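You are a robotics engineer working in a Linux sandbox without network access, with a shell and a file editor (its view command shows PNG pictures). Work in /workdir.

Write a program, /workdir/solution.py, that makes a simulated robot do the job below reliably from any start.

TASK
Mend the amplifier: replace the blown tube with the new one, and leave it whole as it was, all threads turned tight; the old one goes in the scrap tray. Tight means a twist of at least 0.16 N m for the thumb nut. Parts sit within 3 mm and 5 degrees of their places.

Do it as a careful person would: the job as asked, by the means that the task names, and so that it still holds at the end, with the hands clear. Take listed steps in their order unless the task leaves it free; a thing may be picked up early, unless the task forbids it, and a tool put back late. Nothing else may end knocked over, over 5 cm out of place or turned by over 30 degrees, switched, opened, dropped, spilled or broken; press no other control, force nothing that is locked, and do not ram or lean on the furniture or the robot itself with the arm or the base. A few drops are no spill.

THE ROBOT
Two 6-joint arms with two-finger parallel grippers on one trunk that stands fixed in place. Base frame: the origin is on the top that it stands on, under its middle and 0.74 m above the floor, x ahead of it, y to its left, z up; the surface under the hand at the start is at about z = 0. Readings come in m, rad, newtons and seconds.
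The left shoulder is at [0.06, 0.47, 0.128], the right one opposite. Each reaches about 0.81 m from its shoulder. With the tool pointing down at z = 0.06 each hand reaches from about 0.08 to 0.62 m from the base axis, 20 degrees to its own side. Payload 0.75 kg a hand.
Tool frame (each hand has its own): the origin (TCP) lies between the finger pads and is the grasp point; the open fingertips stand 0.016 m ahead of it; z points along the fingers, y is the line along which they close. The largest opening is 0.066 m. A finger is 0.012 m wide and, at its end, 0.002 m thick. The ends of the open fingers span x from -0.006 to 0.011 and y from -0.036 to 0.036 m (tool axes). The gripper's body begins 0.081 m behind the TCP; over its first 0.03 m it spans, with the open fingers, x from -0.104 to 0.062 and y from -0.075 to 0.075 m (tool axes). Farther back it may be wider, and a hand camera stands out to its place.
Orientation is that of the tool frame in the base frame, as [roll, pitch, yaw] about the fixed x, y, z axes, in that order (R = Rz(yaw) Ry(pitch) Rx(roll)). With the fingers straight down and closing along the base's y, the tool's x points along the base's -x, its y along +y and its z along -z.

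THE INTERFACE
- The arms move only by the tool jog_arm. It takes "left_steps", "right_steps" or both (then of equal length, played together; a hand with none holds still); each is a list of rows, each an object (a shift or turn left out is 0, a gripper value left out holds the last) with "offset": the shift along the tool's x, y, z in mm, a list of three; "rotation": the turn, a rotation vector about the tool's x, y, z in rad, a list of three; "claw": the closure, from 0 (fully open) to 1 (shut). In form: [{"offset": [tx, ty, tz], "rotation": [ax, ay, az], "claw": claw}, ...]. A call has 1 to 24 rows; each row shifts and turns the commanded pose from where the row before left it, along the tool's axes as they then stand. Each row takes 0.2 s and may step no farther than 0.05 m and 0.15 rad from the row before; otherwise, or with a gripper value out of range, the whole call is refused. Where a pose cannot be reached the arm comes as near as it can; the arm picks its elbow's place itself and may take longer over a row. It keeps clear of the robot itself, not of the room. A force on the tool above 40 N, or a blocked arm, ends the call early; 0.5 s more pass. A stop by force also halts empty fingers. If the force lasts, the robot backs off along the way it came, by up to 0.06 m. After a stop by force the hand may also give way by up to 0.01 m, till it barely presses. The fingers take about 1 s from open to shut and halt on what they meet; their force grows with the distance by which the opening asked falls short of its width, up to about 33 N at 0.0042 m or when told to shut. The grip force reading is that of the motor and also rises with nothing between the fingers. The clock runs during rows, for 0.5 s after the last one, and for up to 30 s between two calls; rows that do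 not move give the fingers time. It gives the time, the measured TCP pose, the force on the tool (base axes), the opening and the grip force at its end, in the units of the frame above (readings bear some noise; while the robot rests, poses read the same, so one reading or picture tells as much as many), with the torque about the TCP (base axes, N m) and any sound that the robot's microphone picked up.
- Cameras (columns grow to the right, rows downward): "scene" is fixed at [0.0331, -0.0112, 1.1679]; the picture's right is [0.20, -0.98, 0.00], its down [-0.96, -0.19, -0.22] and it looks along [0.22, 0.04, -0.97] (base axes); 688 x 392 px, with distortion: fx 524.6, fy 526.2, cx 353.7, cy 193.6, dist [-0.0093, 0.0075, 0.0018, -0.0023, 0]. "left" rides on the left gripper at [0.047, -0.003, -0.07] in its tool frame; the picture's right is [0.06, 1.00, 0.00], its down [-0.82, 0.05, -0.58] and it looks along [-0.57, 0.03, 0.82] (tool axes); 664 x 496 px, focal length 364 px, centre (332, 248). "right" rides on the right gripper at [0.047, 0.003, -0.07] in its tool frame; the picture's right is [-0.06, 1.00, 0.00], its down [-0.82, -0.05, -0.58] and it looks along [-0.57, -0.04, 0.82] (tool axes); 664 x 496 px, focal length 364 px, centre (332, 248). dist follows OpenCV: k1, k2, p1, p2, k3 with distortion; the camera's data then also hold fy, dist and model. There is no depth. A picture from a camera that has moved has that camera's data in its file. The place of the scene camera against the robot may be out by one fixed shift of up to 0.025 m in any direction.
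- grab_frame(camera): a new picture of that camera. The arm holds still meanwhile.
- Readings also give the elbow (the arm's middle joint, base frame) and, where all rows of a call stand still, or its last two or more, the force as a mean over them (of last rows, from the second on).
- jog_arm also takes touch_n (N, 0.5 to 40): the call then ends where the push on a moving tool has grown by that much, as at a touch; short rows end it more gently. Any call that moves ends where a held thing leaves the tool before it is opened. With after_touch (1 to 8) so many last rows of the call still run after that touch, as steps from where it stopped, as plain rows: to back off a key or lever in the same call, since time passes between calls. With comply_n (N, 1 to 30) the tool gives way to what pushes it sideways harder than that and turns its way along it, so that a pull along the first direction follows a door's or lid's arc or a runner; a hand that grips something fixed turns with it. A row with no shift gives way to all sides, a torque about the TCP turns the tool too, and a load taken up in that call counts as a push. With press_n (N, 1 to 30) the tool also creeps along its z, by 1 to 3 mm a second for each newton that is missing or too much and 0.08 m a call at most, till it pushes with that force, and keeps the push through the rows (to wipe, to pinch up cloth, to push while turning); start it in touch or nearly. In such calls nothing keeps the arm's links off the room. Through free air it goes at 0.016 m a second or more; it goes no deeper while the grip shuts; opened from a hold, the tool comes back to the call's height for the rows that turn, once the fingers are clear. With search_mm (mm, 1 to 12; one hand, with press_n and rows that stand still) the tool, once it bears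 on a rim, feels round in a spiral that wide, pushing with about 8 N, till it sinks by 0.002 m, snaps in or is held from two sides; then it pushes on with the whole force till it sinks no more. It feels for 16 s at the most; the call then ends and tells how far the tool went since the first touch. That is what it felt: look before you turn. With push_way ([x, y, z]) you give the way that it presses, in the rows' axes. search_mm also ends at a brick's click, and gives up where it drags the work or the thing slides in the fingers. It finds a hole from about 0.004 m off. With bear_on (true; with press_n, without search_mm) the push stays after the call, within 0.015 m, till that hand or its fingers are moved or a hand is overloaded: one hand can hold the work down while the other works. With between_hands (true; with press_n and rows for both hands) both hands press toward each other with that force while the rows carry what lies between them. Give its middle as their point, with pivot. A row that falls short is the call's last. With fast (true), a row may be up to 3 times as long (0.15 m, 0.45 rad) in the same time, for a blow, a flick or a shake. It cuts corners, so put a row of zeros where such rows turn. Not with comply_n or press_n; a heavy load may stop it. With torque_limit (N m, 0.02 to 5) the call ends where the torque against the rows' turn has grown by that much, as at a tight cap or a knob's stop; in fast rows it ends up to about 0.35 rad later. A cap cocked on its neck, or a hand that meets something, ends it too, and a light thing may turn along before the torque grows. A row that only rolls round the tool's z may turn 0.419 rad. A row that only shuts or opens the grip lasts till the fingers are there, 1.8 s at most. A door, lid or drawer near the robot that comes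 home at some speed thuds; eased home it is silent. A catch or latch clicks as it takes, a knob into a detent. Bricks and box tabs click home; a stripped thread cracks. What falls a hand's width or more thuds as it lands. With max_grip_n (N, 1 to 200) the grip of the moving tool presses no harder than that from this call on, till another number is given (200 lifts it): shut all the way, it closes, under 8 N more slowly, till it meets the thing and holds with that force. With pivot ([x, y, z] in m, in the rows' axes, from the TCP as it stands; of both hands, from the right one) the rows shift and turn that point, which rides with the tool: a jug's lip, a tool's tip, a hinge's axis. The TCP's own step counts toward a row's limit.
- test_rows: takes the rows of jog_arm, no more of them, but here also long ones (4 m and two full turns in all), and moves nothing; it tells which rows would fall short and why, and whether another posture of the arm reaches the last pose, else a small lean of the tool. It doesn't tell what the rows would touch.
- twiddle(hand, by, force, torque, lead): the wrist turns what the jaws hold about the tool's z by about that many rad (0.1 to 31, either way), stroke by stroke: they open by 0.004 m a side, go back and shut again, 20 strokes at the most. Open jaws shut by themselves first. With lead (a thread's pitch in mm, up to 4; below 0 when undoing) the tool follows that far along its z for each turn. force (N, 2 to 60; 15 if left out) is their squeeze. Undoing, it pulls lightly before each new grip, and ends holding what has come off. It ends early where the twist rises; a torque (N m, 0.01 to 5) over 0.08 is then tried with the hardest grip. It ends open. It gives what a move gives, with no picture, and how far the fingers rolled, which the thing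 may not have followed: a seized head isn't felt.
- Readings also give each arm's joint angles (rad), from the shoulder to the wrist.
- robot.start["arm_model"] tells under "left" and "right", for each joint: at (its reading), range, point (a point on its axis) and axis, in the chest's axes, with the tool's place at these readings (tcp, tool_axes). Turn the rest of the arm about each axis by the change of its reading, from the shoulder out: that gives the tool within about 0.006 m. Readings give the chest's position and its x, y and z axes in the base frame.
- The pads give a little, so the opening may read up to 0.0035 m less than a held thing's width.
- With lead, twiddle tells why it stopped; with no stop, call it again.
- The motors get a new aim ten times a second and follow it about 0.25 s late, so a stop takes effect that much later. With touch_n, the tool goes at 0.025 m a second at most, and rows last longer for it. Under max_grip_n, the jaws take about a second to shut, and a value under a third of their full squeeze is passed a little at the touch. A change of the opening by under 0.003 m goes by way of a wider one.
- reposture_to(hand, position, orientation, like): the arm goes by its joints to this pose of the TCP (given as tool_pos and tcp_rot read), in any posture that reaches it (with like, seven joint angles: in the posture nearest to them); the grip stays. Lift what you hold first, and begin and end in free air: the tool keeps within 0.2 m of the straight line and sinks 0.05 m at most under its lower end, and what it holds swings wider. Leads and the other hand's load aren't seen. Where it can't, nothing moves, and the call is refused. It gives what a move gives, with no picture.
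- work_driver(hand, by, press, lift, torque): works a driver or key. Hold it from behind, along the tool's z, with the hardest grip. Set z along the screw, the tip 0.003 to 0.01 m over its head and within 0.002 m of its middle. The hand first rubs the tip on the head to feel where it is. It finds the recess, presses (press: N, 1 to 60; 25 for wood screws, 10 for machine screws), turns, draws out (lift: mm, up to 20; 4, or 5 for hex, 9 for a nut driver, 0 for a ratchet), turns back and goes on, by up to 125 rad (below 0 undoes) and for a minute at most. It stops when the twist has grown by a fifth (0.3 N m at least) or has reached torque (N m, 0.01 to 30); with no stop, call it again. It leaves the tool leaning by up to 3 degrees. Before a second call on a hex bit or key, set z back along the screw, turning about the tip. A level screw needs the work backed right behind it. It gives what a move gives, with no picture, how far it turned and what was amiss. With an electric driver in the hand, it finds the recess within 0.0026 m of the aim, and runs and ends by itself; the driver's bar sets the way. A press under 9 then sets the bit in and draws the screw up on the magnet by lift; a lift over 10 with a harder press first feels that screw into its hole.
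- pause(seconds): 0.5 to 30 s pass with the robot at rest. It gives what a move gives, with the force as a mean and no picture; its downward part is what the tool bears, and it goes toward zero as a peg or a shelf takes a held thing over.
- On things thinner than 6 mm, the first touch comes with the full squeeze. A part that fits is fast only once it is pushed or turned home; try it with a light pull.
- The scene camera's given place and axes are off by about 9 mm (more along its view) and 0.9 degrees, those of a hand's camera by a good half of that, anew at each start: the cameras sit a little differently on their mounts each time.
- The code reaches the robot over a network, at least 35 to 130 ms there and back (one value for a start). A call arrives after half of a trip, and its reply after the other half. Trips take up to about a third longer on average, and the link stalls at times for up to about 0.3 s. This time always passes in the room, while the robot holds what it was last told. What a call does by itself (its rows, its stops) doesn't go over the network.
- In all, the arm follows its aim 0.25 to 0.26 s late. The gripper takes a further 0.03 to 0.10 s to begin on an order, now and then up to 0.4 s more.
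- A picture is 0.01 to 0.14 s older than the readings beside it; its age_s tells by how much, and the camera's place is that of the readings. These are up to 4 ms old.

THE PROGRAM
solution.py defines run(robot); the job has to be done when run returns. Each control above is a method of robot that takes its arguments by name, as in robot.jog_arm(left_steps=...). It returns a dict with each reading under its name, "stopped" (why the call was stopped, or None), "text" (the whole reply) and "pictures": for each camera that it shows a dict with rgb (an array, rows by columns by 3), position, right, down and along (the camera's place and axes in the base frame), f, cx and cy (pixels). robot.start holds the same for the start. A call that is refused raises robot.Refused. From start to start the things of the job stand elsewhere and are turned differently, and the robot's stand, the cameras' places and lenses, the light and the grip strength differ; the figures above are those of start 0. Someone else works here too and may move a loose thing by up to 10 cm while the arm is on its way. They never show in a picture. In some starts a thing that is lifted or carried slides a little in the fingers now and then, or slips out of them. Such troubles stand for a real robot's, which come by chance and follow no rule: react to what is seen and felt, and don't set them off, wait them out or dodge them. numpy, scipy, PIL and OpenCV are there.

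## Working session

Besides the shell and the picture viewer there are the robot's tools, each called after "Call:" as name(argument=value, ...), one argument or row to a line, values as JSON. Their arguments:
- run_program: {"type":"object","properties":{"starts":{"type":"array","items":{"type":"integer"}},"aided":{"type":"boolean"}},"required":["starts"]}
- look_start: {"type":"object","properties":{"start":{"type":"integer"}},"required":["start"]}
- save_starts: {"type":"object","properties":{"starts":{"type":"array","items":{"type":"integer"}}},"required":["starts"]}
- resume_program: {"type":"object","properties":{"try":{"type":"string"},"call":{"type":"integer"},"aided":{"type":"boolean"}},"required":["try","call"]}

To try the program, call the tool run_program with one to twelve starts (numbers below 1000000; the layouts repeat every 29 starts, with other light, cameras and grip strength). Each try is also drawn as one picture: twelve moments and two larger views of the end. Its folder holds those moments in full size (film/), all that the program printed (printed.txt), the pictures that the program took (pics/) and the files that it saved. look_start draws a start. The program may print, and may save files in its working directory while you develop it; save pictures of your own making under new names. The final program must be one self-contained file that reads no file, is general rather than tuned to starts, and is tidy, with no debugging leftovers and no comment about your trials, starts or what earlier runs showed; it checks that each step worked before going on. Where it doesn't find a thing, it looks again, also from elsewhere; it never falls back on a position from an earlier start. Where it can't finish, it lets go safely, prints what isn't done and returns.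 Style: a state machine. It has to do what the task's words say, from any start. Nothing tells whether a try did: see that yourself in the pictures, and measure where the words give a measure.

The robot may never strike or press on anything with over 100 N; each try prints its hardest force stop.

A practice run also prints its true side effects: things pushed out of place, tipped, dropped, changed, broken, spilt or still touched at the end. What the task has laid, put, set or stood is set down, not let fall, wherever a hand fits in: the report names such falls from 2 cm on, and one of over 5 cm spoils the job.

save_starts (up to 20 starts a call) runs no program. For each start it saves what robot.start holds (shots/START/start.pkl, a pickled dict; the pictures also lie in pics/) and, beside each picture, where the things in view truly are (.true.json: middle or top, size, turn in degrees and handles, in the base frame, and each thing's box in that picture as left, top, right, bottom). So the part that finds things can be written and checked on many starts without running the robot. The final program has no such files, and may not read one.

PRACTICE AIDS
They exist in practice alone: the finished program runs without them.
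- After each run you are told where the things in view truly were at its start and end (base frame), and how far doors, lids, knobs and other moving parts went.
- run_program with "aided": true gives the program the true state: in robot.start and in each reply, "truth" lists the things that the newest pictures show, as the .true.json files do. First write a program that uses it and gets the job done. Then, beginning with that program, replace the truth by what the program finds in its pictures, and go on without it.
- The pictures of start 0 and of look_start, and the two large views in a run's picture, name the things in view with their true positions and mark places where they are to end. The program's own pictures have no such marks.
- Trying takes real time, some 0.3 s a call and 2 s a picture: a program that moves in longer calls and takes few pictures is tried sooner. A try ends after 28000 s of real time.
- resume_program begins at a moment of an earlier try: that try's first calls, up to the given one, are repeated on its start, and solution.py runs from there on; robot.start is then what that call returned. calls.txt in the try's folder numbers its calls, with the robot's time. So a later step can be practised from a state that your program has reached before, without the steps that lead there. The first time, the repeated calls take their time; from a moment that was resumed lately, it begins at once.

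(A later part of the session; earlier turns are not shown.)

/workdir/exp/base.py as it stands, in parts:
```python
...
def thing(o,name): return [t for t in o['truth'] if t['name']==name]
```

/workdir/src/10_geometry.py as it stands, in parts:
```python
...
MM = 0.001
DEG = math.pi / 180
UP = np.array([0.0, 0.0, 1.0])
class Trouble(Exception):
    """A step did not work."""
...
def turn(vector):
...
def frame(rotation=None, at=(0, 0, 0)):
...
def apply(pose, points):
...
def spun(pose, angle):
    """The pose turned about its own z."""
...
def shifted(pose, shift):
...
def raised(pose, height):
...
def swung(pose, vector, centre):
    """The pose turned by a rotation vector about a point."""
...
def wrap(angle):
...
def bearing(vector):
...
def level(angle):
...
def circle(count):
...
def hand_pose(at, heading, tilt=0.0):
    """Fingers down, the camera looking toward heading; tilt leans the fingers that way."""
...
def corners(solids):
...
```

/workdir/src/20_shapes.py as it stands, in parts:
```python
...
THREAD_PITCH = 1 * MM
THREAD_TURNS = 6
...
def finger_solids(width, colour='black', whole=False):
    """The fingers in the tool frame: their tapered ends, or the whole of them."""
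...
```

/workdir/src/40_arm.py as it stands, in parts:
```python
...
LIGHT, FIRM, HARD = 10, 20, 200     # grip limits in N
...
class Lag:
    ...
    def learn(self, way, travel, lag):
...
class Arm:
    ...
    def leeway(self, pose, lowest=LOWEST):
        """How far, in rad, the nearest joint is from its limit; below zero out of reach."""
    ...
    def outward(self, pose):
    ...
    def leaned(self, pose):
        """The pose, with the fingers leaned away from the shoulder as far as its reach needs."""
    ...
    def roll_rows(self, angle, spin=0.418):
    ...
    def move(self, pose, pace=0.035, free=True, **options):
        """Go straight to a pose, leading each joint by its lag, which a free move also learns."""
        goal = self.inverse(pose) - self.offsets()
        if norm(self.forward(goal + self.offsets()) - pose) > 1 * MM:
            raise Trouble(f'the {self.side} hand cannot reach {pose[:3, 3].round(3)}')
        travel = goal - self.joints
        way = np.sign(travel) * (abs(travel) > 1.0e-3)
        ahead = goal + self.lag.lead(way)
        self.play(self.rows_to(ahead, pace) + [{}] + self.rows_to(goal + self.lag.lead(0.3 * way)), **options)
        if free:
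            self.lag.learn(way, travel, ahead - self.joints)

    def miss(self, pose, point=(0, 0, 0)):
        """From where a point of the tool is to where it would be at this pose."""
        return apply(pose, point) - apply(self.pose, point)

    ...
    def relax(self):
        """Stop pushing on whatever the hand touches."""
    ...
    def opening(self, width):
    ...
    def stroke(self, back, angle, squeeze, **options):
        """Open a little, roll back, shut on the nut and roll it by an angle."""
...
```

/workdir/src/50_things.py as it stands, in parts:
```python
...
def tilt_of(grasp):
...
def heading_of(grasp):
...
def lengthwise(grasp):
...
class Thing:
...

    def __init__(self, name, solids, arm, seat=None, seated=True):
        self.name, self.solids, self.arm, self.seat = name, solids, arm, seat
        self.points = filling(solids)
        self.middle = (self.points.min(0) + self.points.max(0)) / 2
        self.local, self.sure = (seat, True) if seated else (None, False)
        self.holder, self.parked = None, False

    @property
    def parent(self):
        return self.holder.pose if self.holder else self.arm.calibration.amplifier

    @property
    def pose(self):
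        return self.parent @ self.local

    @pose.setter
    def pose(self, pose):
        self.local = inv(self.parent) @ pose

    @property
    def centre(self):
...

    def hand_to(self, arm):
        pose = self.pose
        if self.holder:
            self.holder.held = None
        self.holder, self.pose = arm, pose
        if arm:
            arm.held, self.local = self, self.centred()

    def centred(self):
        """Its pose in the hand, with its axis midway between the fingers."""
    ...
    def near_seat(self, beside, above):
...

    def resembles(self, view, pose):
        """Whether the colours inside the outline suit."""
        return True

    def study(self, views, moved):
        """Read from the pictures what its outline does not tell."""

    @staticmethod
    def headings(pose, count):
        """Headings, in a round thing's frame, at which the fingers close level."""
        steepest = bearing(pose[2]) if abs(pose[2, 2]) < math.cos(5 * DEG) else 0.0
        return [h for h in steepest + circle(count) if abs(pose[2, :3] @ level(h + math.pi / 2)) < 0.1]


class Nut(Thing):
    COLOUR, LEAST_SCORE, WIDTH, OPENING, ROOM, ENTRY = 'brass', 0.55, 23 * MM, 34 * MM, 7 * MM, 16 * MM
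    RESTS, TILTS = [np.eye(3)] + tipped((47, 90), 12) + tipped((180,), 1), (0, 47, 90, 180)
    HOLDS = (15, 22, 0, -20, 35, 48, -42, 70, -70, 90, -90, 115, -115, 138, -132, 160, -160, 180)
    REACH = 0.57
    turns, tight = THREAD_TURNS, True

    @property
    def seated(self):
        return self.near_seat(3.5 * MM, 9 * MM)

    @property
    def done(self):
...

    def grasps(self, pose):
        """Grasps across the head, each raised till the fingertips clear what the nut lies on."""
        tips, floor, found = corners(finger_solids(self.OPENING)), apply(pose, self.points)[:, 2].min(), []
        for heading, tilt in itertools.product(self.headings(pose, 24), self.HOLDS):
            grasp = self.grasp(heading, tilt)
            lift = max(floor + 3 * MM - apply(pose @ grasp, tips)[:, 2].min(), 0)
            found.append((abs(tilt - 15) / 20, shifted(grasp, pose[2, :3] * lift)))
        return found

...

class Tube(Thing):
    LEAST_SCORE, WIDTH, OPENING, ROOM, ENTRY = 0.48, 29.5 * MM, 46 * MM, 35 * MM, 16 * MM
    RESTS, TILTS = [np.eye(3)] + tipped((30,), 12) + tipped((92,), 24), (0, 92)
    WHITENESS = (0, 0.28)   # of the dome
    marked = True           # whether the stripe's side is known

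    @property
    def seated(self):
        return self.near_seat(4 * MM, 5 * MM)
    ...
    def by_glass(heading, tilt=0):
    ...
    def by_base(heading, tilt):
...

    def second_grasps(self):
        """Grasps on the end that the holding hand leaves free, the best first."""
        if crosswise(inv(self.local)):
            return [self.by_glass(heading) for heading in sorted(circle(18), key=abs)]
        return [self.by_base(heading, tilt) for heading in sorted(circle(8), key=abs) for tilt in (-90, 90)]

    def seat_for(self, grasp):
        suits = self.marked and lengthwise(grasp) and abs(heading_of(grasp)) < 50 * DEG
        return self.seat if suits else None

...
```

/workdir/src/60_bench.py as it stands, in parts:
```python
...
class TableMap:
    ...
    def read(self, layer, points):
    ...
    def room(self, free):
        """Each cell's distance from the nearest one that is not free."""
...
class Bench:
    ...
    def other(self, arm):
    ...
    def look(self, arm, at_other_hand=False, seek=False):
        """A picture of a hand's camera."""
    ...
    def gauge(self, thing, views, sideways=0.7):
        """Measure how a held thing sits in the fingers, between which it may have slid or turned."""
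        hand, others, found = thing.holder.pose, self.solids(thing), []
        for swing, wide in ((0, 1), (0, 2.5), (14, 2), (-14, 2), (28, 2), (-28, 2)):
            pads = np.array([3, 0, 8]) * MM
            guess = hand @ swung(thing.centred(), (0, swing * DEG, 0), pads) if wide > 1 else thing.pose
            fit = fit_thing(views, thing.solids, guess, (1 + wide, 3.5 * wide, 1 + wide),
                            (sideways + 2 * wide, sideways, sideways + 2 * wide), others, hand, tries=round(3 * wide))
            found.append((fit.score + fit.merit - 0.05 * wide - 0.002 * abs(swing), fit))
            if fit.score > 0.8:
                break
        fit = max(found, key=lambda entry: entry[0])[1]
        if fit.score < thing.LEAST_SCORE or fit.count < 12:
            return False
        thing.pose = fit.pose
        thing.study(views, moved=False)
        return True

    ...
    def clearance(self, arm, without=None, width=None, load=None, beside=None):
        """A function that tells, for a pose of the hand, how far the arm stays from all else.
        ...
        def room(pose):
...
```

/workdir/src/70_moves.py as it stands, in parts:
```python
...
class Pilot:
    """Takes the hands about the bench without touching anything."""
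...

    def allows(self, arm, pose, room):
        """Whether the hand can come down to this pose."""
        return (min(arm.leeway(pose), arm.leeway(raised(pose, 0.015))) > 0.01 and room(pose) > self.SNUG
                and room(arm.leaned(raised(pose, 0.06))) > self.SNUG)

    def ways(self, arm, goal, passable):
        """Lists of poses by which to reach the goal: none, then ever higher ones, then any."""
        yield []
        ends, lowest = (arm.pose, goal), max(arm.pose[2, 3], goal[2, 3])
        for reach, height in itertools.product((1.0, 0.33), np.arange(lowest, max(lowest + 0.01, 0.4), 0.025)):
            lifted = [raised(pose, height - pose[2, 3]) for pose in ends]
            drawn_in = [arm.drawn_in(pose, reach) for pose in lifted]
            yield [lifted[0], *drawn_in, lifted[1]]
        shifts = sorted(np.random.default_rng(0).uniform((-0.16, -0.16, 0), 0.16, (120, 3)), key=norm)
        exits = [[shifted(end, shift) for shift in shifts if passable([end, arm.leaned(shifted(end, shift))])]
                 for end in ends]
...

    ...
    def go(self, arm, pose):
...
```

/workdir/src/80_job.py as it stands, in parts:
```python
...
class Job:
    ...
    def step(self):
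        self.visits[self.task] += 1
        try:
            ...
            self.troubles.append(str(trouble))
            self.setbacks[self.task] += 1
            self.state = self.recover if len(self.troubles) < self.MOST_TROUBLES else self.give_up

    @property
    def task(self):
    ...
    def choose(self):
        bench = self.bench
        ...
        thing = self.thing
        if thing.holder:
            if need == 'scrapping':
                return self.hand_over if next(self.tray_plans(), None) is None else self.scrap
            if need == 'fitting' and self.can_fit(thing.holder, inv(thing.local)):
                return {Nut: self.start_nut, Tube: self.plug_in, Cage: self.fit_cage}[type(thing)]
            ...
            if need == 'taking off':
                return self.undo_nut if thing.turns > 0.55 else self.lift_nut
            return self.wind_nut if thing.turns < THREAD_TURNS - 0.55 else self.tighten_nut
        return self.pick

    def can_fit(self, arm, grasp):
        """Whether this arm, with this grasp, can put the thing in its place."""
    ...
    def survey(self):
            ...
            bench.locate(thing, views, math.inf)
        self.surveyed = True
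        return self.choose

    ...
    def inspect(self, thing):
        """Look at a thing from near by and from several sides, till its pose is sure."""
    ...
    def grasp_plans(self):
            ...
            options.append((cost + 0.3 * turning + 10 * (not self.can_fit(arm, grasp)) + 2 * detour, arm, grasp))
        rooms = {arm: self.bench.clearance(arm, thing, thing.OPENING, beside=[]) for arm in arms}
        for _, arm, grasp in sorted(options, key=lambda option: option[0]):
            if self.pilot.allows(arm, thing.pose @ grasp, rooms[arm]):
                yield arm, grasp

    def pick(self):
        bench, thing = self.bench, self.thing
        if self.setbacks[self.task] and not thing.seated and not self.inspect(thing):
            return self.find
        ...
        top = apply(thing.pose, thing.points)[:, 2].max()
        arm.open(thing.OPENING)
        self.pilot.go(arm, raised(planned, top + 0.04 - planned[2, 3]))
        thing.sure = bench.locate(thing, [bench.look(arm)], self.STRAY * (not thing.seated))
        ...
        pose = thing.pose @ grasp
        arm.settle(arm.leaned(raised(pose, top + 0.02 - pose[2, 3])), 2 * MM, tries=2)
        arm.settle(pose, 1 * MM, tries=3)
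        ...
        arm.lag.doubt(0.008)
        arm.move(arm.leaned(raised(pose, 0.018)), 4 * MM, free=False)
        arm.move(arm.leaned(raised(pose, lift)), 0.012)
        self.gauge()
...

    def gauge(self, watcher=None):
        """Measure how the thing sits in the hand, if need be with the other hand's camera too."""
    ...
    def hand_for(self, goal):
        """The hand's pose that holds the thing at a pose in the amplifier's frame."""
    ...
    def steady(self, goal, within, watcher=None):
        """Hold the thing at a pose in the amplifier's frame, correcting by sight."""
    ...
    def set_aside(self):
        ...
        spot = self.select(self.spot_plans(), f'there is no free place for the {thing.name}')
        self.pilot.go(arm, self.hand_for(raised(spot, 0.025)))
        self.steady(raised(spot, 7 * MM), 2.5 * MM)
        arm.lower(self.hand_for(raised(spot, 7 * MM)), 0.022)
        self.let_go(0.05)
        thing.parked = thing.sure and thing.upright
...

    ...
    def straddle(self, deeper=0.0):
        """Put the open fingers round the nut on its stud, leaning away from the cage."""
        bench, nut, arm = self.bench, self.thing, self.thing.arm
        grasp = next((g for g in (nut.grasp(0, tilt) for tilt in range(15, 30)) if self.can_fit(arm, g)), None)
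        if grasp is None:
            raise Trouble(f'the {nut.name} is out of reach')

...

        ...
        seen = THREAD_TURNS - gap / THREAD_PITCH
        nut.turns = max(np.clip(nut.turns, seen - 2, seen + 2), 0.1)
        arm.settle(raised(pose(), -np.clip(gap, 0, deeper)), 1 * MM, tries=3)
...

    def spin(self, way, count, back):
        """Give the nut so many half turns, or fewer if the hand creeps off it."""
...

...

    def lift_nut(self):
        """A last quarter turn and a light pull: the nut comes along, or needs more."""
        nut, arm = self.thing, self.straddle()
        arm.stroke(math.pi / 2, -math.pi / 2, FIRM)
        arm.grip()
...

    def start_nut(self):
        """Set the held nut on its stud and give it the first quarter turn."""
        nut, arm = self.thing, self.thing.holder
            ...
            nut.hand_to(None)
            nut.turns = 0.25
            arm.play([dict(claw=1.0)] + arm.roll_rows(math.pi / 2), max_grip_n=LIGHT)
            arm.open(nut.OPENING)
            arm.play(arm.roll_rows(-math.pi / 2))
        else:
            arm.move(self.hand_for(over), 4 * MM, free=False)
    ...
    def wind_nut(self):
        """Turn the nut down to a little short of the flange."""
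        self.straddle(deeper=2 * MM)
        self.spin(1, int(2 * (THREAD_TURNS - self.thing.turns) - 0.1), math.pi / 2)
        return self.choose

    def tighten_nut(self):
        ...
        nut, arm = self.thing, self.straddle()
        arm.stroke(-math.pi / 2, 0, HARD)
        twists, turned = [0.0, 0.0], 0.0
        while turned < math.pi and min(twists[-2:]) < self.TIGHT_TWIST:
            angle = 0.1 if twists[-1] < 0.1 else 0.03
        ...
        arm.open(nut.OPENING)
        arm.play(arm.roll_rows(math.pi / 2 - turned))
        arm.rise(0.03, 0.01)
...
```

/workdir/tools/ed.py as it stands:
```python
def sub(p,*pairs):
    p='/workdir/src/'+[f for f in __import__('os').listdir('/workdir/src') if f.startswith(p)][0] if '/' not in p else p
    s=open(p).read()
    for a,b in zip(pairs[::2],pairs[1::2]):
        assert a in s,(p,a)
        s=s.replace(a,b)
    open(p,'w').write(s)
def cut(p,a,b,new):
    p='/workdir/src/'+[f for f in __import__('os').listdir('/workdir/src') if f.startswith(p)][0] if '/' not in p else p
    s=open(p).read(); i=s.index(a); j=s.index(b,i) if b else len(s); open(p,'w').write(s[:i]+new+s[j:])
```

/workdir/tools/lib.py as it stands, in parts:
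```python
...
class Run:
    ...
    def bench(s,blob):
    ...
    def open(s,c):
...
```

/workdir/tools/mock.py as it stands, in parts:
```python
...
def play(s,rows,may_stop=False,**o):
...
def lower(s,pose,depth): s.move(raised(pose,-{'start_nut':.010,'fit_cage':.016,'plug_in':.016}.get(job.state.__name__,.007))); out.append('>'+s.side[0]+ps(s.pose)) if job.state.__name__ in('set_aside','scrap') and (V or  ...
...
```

```bash
cd /workdir && tools/seg 029_start301 420 500 | grep -v "take_in" | cut -c1-150 | sed 's/ jog//; s/Tz/T/' | awk '!/^#4(3[2-9]|4[0-9]|5[0-6]|7[3-9]|8[0-8]) /'
```

```text
#420 t830 l 9 | [222.6 -76.5 33.4][0.7 -14.8] hd -1.2 F[-0 1 -2] T-0.01 w23.8
#421 t832 l 4 | [222.3 -76.3 43.4][0.7 -14.7] hd -1.2 F[2 -8 -1] T0.05 w23.8
#422   gauge left nut: ok f278 1.00/0.84 n46 of1 [-72.2 150.4 24.8][0.9 -0.0] yaw -30.9 d0.4mm 0.0deg TRUE-est[-0.8 -0.3 0.7] yaw 85 tilt 1
=== #422 start_nut left nut
#423 t834 l 6 | [221.4 -77.2 139.8][-0.2 -14.8] hd -1.6 F[1 -3 -0] T-0.01 w23.8
#424 t838 l 16 | [298.5 -96.4 138.3][-16.4 -0.8] hd -89.9 F[-4 8 -2] T0.03 w23.8
#425 t840 l 4 | [298.8 -97.4 108.7][-14.7 -0.2] hd -90.2 F[0 -3 0] T0.01 w23.8
#426   gauge left nut: ok f280 1.00/0.86 n51 of1 [-0.6 127.1 88.5][0.8 0.1] yaw -120.1 d0.5mm 0.6deg TRUE-est[-0.5 0.0 0.0] yaw -4 tilt 1
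#427 t841 l 3 | [298.3 -97.1 86.3][-14.8 0.0] hd -90.1 F[4 -10 1] T0.00 w23.8
#428 t842 l 3 | [298.2 -97.0 90.5][-14.8 0.0] hd -90.1 F[3 -8 0] T0.02 w23.8
#429 t844 l 3 | [298.3 -99.3 99.6][-15.6 -0.1] hd -90.3 F[2 -6 1] T0.04 w23.8
#430 t845 l 3 | [300.1 -96.2 90.6][-15.0 0.2] hd -90.1 F[0 -1 -2] T0.01 w23.8
#431   gauge left nut: ok f282 0.96/0.49 n49 of1 [0.8 126.9 72.4][-0.5 0.3] yaw -120.0 d0.4mm 0.6deg TRUE-est[0.2 0.0 1.1] yaw -4 tilt 0
!!! TROUBLE the left hand was stopped: stopped in row 5 (left hand): the held thing left the tool
=== #445 recover left nut
=== #449 wind_nut left nut
#457 t888 l 19 g=10 | [303.5 -99.5 78.7][-15.3 -0.3] hd -179.3 F[7 -13 0] T0.07 w22.8
#458 t894 l 19 g=10 | [300.6 -99.3 80.2][-14.9 -0.0] hd -179.6 F[2 -2 0] T0.01 w23.8
#459 t900 l 19 g=10 | [301.6 -99.4 79.2][-15.1 -0.1] hd -179.7 F[2 -6 0] T0.02 w23.4
#460 t905 l 19 g=10 | [299.1 -99.3 78.6][-14.8 0.3] hd -179.4 F[-0 2 1] T0.00 w23.8
#461 t911 l 19 g=10 | [301.6 -99.3 80.4][-15.2 -0.1] hd -179.7 F[-0 1 0] T0.09 w24.1
#462 t913 l 5 | [299.8 -99.4 82.7][-15.1 0.1] hd -90.4 F[1 -2 1] T0.00 w34.0
=== #462 wind_nut left nut
#463   locate left nut: ok f291 0.82/0.49 n60 of1 [-0.2 126.1 62.2][0.1 0.0] yaw -118.2 d0.5mm 0.2deg TRUE-est[0.2 -0.1 0.3] yaw -19 tilt 0
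#464 t915 l 3 | [300.3 -100.5 81.4][-15.4 0.0] hd -90.4 F[1 -2 0] T0.01 w34.0
#465 t916 l 3 | [298.2 -97.9 81.1][-14.4 0.2] hd -90.4 F[2 -4 2] T0.01 w34.0
#466 t918 l 3 | [298.1 -98.4 80.4][-14.6 0.2] hd -90.3 F[1 -1 1] T-0.02 w34.0
#467 t927 l 15 g=10 | [316.9 -92.3 82.2][-14.9 -1.0] hd -177.7 F[-3 6 -1] T0.01 w5.9 stopped in row 15 (left hand): the held thing left the tool
!!! TROUBLE the left hand was stopped: stopped in row 15 (left hand): the held thing left the tool
=== #467 recover left nut
#468 t928 l 1 | [317.9 -92.2 79.9][-15.1 -1.0] hd -177.5 F[3 -5 1] T-0.02 w18.2
#469 t930 l 8 | [317.8 -91.8 108.6][-15.6 -1.2] hd -177.3 F[6 -10 1] T0.01 w18.2
#470 t931 r 1 | [220.9 -470.1 279.9][-0.0 -0.9] hd -0.0 F[-0 0 -0] T-0.01 w39.9
=== #471 wind_nut left nut
#472 t932 l 1 | [317.4 -91.0 110.2][-15.4 -1.1] hd -177.4 F[0 2 -2] T0.00 w34.0
=== #484 wind_nut left nut
#489 t980 l 15 g=10 | [302.9 -99.1 81.5][-15.2 -0.1] hd -179.2 F[-2 3 -5] T0.05 w24.4
#490 t982 l 5 | [301.1 -99.0 81.7][-15.2 0.0] hd -90.2 F[2 -5 1] T0.00 w34.3
=== #490 tighten_nut left nut
#491   locate left nut: ok f298 0.80/0.47 n57 of1 [-0.2 125.8 59.5][-0.2 0.1] yaw -118.9 d0.2mm 0.2deg TRUE-est[0.2 0.1 1.0] yaw 122 tilt 0
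#492 t984 l 3 | [300.5 -98.7 77.8][-14.6 0.1] hd -90.2 F[-2 4 0] T0.05 w34.3
#493 t985 l 3 | [299.7 -99.9 77.8][-15.0 0.3] hd -90.2 F[4 -8 1] T0.00 w34.3
#494 t986 l 3 | [300.1 -98.9 81.2][-14.7 0.1] hd -90.3 F[-2 4 -3] T-0.01 w34.3
#495 t989 l 8 g=200 | [302.2 -98.7 85.0][-15.0 0.1] hd -0.5 F[3 -5 3] T-0.03 w23.1
#496 t990 l 3 | [302.3 -98.9 85.0][-15.0 0.1] hd -5.7 F[1 -1 0] T0.04 w23.1
#497 t992 l 3 | [302.9 -99.1 86.3][-15.2 -0.1] hd -11.1 F[3 -5 2] T0.01 w23.1
#498 t993 l 3 | [302.2 -99.4 86.7][-15.3 0.1] hd -17.2 F[4 -7 4] T0.01 w22.8
#499 t994 l 3 | [302.2 -99.4 86.1][-15.6 -0.1] hd -22.6 F[2 -4 -0] T0.04 w22.8
#500 t996 l 3 | [310.7 -95.9 91.4][-15.6 -0.8] hd -28.3 F[1 -2 1] T0.04 w0.0 stopped in row 3 (left hand): the held thing left the tool
!!! TROUBLE the left hand was stopped: stopped in row 3 (left hand): the held thing left the tool
=== #500 recover left nut
```

```bash
cd /workdir && sed -n 1,94p src/10_geometry.py | grep -n -A4 "def backed\|def raised\|^\"\"\"" | head -50; cat tools/t35.py
```

```text
1:"""Replace the blown tube of the amplifier.
2-
3-The job is a state machine (class Job, at the end).  Things are found by fitting outlines of
4-their known shapes to the pictures.  The same fits calibrate the arms' joints and the hand
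5-cameras while the job runs, so poses below are true poses unless they are called readings.
6:"""
7-import collections
8-import copy
9-import functools
10-import itertools
--
72:def raised(pose, height):
73-    return shifted(pose, UP * height)
74-
75-
76:def backed(pose, distance):
77-    """The pose drawn back along its own z."""
78-    return shifted(pose, -pose[:3, 2] * distance)
79-
80-
# gauge of all things vs truth; env P=deg perturbation, K kind regex, E every
exec(open('/workdir/tools/lib.py').read())
import multiprocessing as mp
cv2.setNumThreads(1)
RUNS=sorted(d for d in glob.glob('/workdir/runs/'+os.environ.get('R','02[013]*'))); P=float(os.environ.get('P',0))
def work(d):
    r=Run(d); out=[]; rng=np.random.default_rng(1)
    for c in [c for c in r.cases if c[1]=='gauge'][::int(os.environ.get('E',1))]:
        b=r.bench(c[5]); th=next(t for t in b.things if t.name==c[2])
        t,e=r.truth(c[3][-1],b,th)
        if e is None or r.views[c[3][0]]['side']!=th.holder.side: continue
        tilt=lambda:math.degrees(math.acos(np.clip(th.pose[2,2],-1,1)))
        err=lambda:(t-apply(inv(b.amplifier),th.centre))/MM
        if norm(err())>14 or abs(tilt()-e['tilt'])>25: continue
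        kind=type(th).__name__+str(len(c[3]))+(th.name[0]+('.base' if crosswise(th.local) else '.axial') if 'tube' in th.name else '')
        if os.environ.get('K') and not re.search(os.environ['K'],kind): continue
        V=[r.view(n) for n in c[3]]; FITS.clear(); h=th.holder.pose
        if P: th.pose=shifted(swung(th.pose,h[:3,1]*rng.choice([-1,1])*P*DEG,apply(h,(.003,0,.008))),h[:3,:3]@(rng.normal(0,.002,3)*[1,0,1]))
        th.marked=False
        ok=b.gauge(th,V); f=min(FITS,key=lambda f:norm(f.pose[:,2:]-th.pose[:,2:]))
        out.append((kind,r.name,c[0],ok,f.score,f.merit,f.count,tilt()-e['tilt'],norm(err()),th.marked,len(FITS),crop(V[0],inv(f.pose)@V[0].pose,th.solids,th.middle,1.3*norm(th.points-th.middle,axis=1).max(),260)))
    return out
FITS=[]; _ft=fit_thing
def fit_thing(*a,**k): FITS.append(_ft(*a,**k)); return FITS[-1]
if 'X' in os.environ: exec(os.environ['X'])
with mp.Pool(2) as p: O=[x for o in p.map(work,RUNS,1) for x in o]
for k in sorted({o[0] for o in O}):
    A=np.array([o[3:11] for o in O if o[0]==k],float)
    print('%-12s n%3d fail%2d score %.2f/%.2f merit %.2f/%.2f cnt%3.0f tilt %.1f/%.1f(>4:%d) pos %.1f/%.1f marked %d fits %.1f'%(k,len(A),(1-A[:,0]).sum(),np.median(A[:,1]),A[:,1].min(),np.median(A[:,2]),A[:,2].min(),np.median(A[:,3]),np.sqrt((A[:,4]**2).mean()),abs(A[:,4]).max(),(abs(A[:,4])>4).sum(),np.median(A[:,5]),A[:,5].max(),A[:,6].sum(),A[:,7].mean()))
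W=sorted(O,key=lambda o:-abs(o[7])-10*(not o[3]))[:10]
for o in W: cv2.putText(o[-1],'%s %s#%d %.0f %.2f'%(o[0],o[1][9:],o[2],o[7],o[4]),(2,14),0,.45,(0,255,255))
save([o[-1] for o in W],5)
```

```bash
cd /workdir && cat > /tmp/e4.py <<'E'
exec(open('/workdir/tools/ed.py').read())
sub('10','''def backed(pose, distance):''','''def drawn_up(hand, height):
    """A hand's pose, raised without a shift along the line on which its fingers close."""
    way = UP - hand[:3, 1] * hand[2, 1]
    return shifted(hand, way * height / max(way[2], 0.5))


def backed(pose, distance):''')
# things
sub('50','''        self.holder, self.parked = None, False
''','''        self.holder, self.parked = None, False
        self.mishaps = 0    # since it last changed hands
''','''        self.holder, self.pose = arm, pose
''','''        self.holder, self.pose, self.mishaps = arm, pose, 0
''','''    def hand_to(self, arm):''','''    @property
    def gape(self):
        """How wide the fingers open for it: a fallen thing may lie in a narrow place."""
        return self.OPENING if self.upright else min(self.OPENING, 38 * MM)

    def hand_to(self, arm):''')
cut('50','    @staticmethod\n    def headings','class Nut','''    @staticmethod
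    def headings(pose, steepest):
        """Headings, in a round thing's frame, with the slopes at which the fingers would close."""
        first = bearing(pose[2]) if abs(pose[2, 2]) < math.cos(5 * DEG) else 0.0
        slopes = [(heading, abs(pose[2, :3] @ level(heading + math.pi / 2))) for heading in first + circle(24)]
        return [(heading, slope) for heading, slope in slopes if slope < steepest]

    def grasps(self, pose):
        """Its holds with their costs, each raised till the fingertips clear what it lies on."""
        tips, floor, back = corners(finger_solids(self.gape)), apply(pose, self.points)[:, 2].min(), inv(pose)
        found = []
        for cost, hold in self.holds(pose):
            lift = max(floor + 3 * MM - apply(pose @ hold, tips)[:, 2].min(), 0)
            if lift < 9 * MM:
                found.append((cost, back @ drawn_up(pose @ hold, lift)))
        return found


''')
cut('50','    HOLDS = (15, 22','class Tube','''    HAND_TILTS = (15, 21, 0, -20, 35, 48, -42, 70, -70, 90, -90, 115, -115, 138, -132, 160, -160, 180)
    REACH = 0.57
    turns, tight = THREAD_TURNS, True
    heading, tilt, swing = 0.0, 15, math.pi / 2     # how the hand stands on it, and rolls to either side

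    @property
    def seated(self):
        return self.near_seat(3.5 * MM, 9 * MM)

    @property
    def done(self):
        return self.tight

    @property
    def to_undo(self):
        """The turns that are left before the last, short stroke that frees it."""
        return self.turns + 1 / 8 - self.swing / math.tau

    @property
    def to_wind(self):
        """The turns that are left before it may meet the flange."""
        return THREAD_TURNS - 1 / 4 - self.turns

    def leave_to(self, arm):
        """Let the arm from across the cage turn it, in shorter strokes."""
        seat = arm.calibration.amplifier @ self.seat
        side = np.sign(arm.outward(seat) @ seat[:3, 1])
        self.arm, self.heading, self.tilt, self.swing = arm, side * math.pi / 4, 21, math.pi / 4

    @staticmethod
    def grasp(heading, tilt):
        """Near upright the nut lies on the wrist's axis, to be turned; else in the middle of the pads."""
        return hand_pose((0, 0, 11.5 * MM), heading, tilt * DEG) @ frame(None, (-4.5 * MM * (abs(tilt) > 30), 0, -11 * MM))

    def holds(self, pose):
        for (heading, _), tilt in itertools.product(self.headings(pose, 0.1), self.HAND_TILTS):
            yield abs(tilt - self.tilt) / 20, self.grasp(heading, tilt)

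    def seat_for(self, grasp):
        suits = self.tilt - 9 < tilt_of(grasp) / DEG < 30
        return spun(self.seat, self.heading - heading_of(grasp)) if suits else None


''')
cut('50','    @staticmethod\n    def by_base','    def second_grasps','''    @staticmethod
    def across(heading, tilt, height=21):
        return hand_pose((0, 0, height * MM), heading, tilt * DEG) @ frame(None, (-4 * MM, 0, -5 * MM))

    def holds(self, pose):
        """The best hold is along the glass, with the camera on the stripe's side; the next is across the base."""
        for heading, slope in self.headings(pose, 0.55):
            awkward = 20 * max(slope - 0.1, 0)
            yield awkward + 1.5 * abs(wrap(heading)), self.by_glass(heading)
            for tilt in (18, -18, 30, -30, 45, -45):
                yield awkward + 9 + abs(tilt) / 40, self.by_glass(heading, tilt)
            for sign, tilt, height in itertools.product((1, -1), (90, 80, 105, 120), (21, 42, 62)):
                yield awkward + height / 3.5 + abs(tilt - 90) / 30, self.across(heading, sign * tilt, height)

''')
sub('50','self.by_base(heading, tilt) for','self.across(heading, tilt) for',
"suits = self.marked and lengthwise(grasp) and abs(heading_of(grasp)) < 50 * DEG","suits = self.marked and lengthwise(grasp) and abs(heading_of(grasp)) < 50 * DEG and grasp[2, 3] < 80 * MM",
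"    def grasps(self, pose):\n        return [(0, hand_pose((0, 0, 120.5 * MM), math.pi / 2))]","    def holds(self, pose):\n        yield 0, hand_pose((0, 0, 120.5 * MM), math.pi / 2)")
# arm
sub('40','''        if free:
            self.lag.learn(way, travel, ahead - self.joints)
''','''        if free:
            if norm(self.force) > 16 and norm(self.miss(pose)) > 3 * MM:
                self.relax()
                raise Trouble(f'the {self.side} hand has met something')
            self.lag.learn(way, travel, ahead - self.joints)
''')
# bench
sub('60','''        for swing, wide in ((0, 1), (0, 2.5), (14, 2), (-14, 2), (28, 2), (-28, 2)):
            pads = np.array([3, 0, 8]) * MM
            guess = hand @ swung(thing.centred(), (0, swing * DEG, 0), pads) if wide > 1 else thing.pose
''','''        pads = np.array([3, 0, 8]) * MM
        for swing, slide, wide in ((0, 0, 1), (0, 0, 2.5), (0, 10, 2), (14, 0, 2), (-14, 0, 2),
                                   (28, 0, 2), (-28, 0, 2), (0, 22, 2)):
            slid = drawn_up(hand, -slide * MM) @ swung(thing.centred(), (0, swing * DEG, 0), pads)
            guess = slid if wide > 1 else thing.pose
''','0.05 * wide - 0.002 * abs(swing), fit))','0.05 * wide - 0.002 * (abs(swing) + 2 * slide), fit))')
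# pilot
cut('70','    def allows','    def ways','''    def allows(self, arm, pose, room, least=SNUG):
        """Whether the hand can come down to this pose."""
        return (min(arm.leeway(pose), arm.leeway(drawn_up(pose, 0.015))) > 0.01 and room(pose) > least
                and room(arm.leaned(drawn_up(pose, 0.06))) > least)

''')
# job
sub('80','''            self.setbacks[self.task] += 1
''','''            self.setbacks[self.task] += 1
            if self.thing:
                self.thing.mishaps += 1
''','''        if thing.holder:
            if need == 'scrapping':''','''        if thing.holder:
            if thing.mishaps > 2:
                return self.set_aside
            if need == 'scrapping':''',
'thing.turns > 0.55 else','thing.to_undo > 0.11 else','thing.turns < THREAD_TURNS - 0.55 else','thing.to_wind > 0.11 else',
'''        self.surveyed = True
''','''        for nut in bench.nuts:
            if norm(nut.arm.outward(nut.pose)) > norm(bench.other(nut.arm).outward(nut.pose)) + 0.15:
                nut.leave_to(bench.other(nut.arm))
        self.surveyed = True
''',
'''        rooms = {arm: self.bench.clearance(arm, thing, thing.OPENING, beside=[]) for arm in arms}
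''','''        rooms = {arm: self.bench.clearance(arm, thing, thing.gape, beside=[]) for arm in arms}
        least = Pilot.SNUG / (1 + min(thing.mishaps, 2))
''','''            if self.pilot.allows(arm, thing.pose @ grasp, rooms[arm]):''','''            if self.pilot.allows(arm, thing.pose @ grasp, rooms[arm], least):''',
'''        if self.setbacks[self.task] and not thing.seated and not self.inspect(thing):''','''        if thing.mishaps and not thing.seated and not self.inspect(thing):''',
'''        arm.open(thing.OPENING)
        self.pilot.go(arm, raised(planned, top''','''        arm.open(thing.gape)
        self.pilot.go(arm, drawn_up(planned, top''',
'arm.leaned(raised(pose, top + 0.02','arm.leaned(drawn_up(pose, top + 0.02',
'arm.leaned(raised(pose, 0.018))','arm.leaned(drawn_up(pose, 0.018))','arm.leaned(raised(pose, lift))','arm.leaned(drawn_up(pose, lift))',
'''        self.pilot.go(arm, self.hand_for(raised(spot, 0.025)))
        self.steady(raised(spot, 7 * MM), 2.5 * MM)
        arm.lower(self.hand_for(raised(spot, 7 * MM)), 0.022)
''','''        self.pilot.go(arm, self.hand_for(raised(spot, 0.03)))
        if self.bench.gauge(thing, [self.bench.look(arm)]) and thing.mishaps < 5:
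            self.steady(raised(spot, 7 * MM), 2.5 * MM)
            arm.lower(self.hand_for(raised(spot, 7 * MM)), 0.022)
        else:
            arm.lower(arm.pose, arm.pose[2, 3] - spot[2, 3])
''',
'''        grasp = next((g for g in (nut.grasp(0, tilt) for tilt in range(15, 30)) if self.can_fit(arm, g)), None)
''','''        grasps = (nut.grasp(nut.heading, tilt) for tilt in range(nut.tilt, 30))
        grasp = next((grasp for grasp in grasps if self.can_fit(arm, grasp)), None)
''',
"nut.turns = max(np.clip(nut.turns, seen - 2, seen + 2), 0.1)","nut.turns = np.clip(nut.turns, seen - 2, seen + 2)",
'"""A last quarter turn and a light pull','"""A last, short stroke and a light pull',
"arm.stroke(math.pi / 2, -math.pi / 2, FIRM)","arm.stroke(nut.swing, -nut.swing, FIRM)",
"give it the first quarter turn.","turn it into the thread.",
'''            nut.turns = 0.25
            arm.play([dict(claw=1.0)] + arm.roll_rows(math.pi / 2), max_grip_n=LIGHT)
            arm.open(nut.OPENING)
            arm.play(arm.roll_rows(-math.pi / 2))
''','''            nut.turns = nut.swing / math.tau
            arm.play([dict(claw=1.0)] + arm.roll_rows(nut.swing), max_grip_n=LIGHT)
            arm.open(nut.OPENING)
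            arm.play(arm.roll_rows(-nut.swing))
''',
"arm.stroke(-math.pi / 2, 0, HARD)","arm.stroke(-nut.swing, 0, HARD)","while turned < math.pi and","while turned < 2 * nut.swing and",
"arm.roll_rows(math.pi / 2 - turned)","arm.roll_rows(nut.swing - turned)",
'''        self.straddle(deeper=2 * MM)
        self.spin(1, int(2 * (THREAD_TURNS - self.thing.turns) - 0.1), math.pi / 2)
''','''        self.straddle(deeper=1 * MM)
        self.spin(self.thing.to_wind, LIGHT)
''')
cut('80','    def spin(self','    def lift_nut','''    def spin(self, turns, squeeze):
        """Turn the nut on or back by this much, in six strokes at most; stop if the hand creeps off it."""
        nut, arm, way = self.thing, self.thing.arm, np.sign(turns)
        goal, roll = nut.turns + turns, 0.0
        for _ in range(6):
            angle = np.clip((goal - nut.turns) * math.tau, -2 * nut.swing, 2 * nut.swing)
            arm.stroke(way * nut.swing - angle - roll, angle, squeeze)
            roll, made = way * nut.swing, angle / math.tau * (arm.width > nut.WIDTH / 2)
            nut.turns, nut.pose = nut.turns + made, raised(nut.pose, -made * THREAD_PITCH)
            if abs(goal - nut.turns) < 0.1 or not made or arm.pose[2, 3] - nut.pose[2, 3] > 26.5 * MM:
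                break
        arm.play([arm.opening(nut.OPENING)] + arm.roll_rows(-roll))

    def undo_nut(self):
        """Break the nut loose and turn it back, but not off the end of its thread."""
        nut = self.thing
        self.straddle()
        if nut.tight:
            nut.tight = False
            self.spin(-3 / 8, HARD)
        else:
            self.spin(-nut.to_undo, LIGHT)
        return self.choose

''')
E
python /tmp/e4.py && grep -n "by_base\|HOLDS" src/* ; X='
b=job.bench; n=b.nuts[0]
for h,t,sw in ((0,15,90),(45,21,45)):
  room=b.clearance(b.right,n,.034,beside=[]); S=b.solids(n); f,body=hand_points(34); o=[]
  for r in np.linspace(-sw,sw,7):
    p=b.amplifier@n.seat@n.grasp(h*DEG,t)@frame(turn(UP*r*DEG)); o.append("%.0f/%.0f/%.2f"%(min(s.distance(apply(p,f)).min() for s in S)/MM,min(s.distance(apply(p,body)).min() for s in S)/MM,b.right.leeway(p)))
  print(h,*o)
' python tools/mock.py 5 11 4 -o 2>&1 | tail -12 | cut -c1-330
```

```text
5 >r[150, -175, 120] t0 h90 >r[374, 5, 49] t57 h0 <r[29, -109, 66] t0 h-151 calls 250 12s (4, 'scrap')
11 >r[180, -220, 121] t0 h90 >r[374, 5, 49] t57 h0 <r[81, -94, 66] t0 h138 calls 250 11s (4, 'scrap')
4 >r[120, -220, 121] t0 h120 >r[326, 151, 50] t54 h15 <l[94, 59, 22] t2 h84 <r[220, -46, 247] t46 h90 calls 223 9s (3, 'scrap')
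0 3/17/-0.32 3/16/-0.32 4/17/-0.32 6/14/-0.32 4/17/-0.32 3/16/-0.32 3/17/-0.32
45 2/15/-0.08 3/18/-0.08 3/15/-0.08 5/11/-0.08 3/12/-0.08 2/16/-0.08 1/14/-0.08
```

```bash
cd /workdir && wc -l src/* && cat tools/build && cat tools/mock2 && ls runs | tail -15
```

```text
   215 src/10_geometry.py
    83 src/20_shapes.py
   296 src/30_vision.py
   307 src/40_arm.py
   286 src/50_things.py
   299 src/60_bench.py
    91 src/70_moves.py
   592 src/80_job.py
  2169 total
#!/usr/bin/env python3
# build [final] | build [RUN CALL] [-x 'python code'] : dev build
import sys,glob,pickle,base64,py_compile
a=sys.argv[1:]; s=''.join(open(f).read() for f in sorted(glob.glob('/workdir/src/*.py')))
if a!=['final']:
    if '-x' in a: i=a.index('-x'); s+='\n'+a[i+1]+'\n'; a=a[:i]
    if a:
        S=[x for x in pickle.load(open(glob.glob(f'/workdir/runs/{a[0]}')[0]+'/dev.pkl','rb'))['snaps'] if x[0]==int(a[1])][0]; print(S[:2]); s+=f"SNAP='{base64.b64encode(S[2]).decode()}'\n"
    s+=open('/workdir/exp/dev.py').read()
open('/workdir/solution.py','w').write(s); py_compile.compile('/workdir/solution.py',doraise=True)
#!/bin/bash
cd /workdir; OMP_NUM_THREADS=1 python3 tools/mock.py $(seq 0 13) "$@" > /tmp/m1 2>&1 &  OMP_NUM_THREADS=1 python3 tools/mock.py $(seq 14 28) "$@" > /tmp/m2 2>&1; wait; cat /tmp/m1 /tmp/m2 | sed 's/, /,/g' | cut -c1-300
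025_start223
025_start225
025_start226
025_start227
025_start228
029_start209
029_start301
029_start303
029_start304
029_start306
029_start311
029_start316
029_start334
029_start340
029_start357
```

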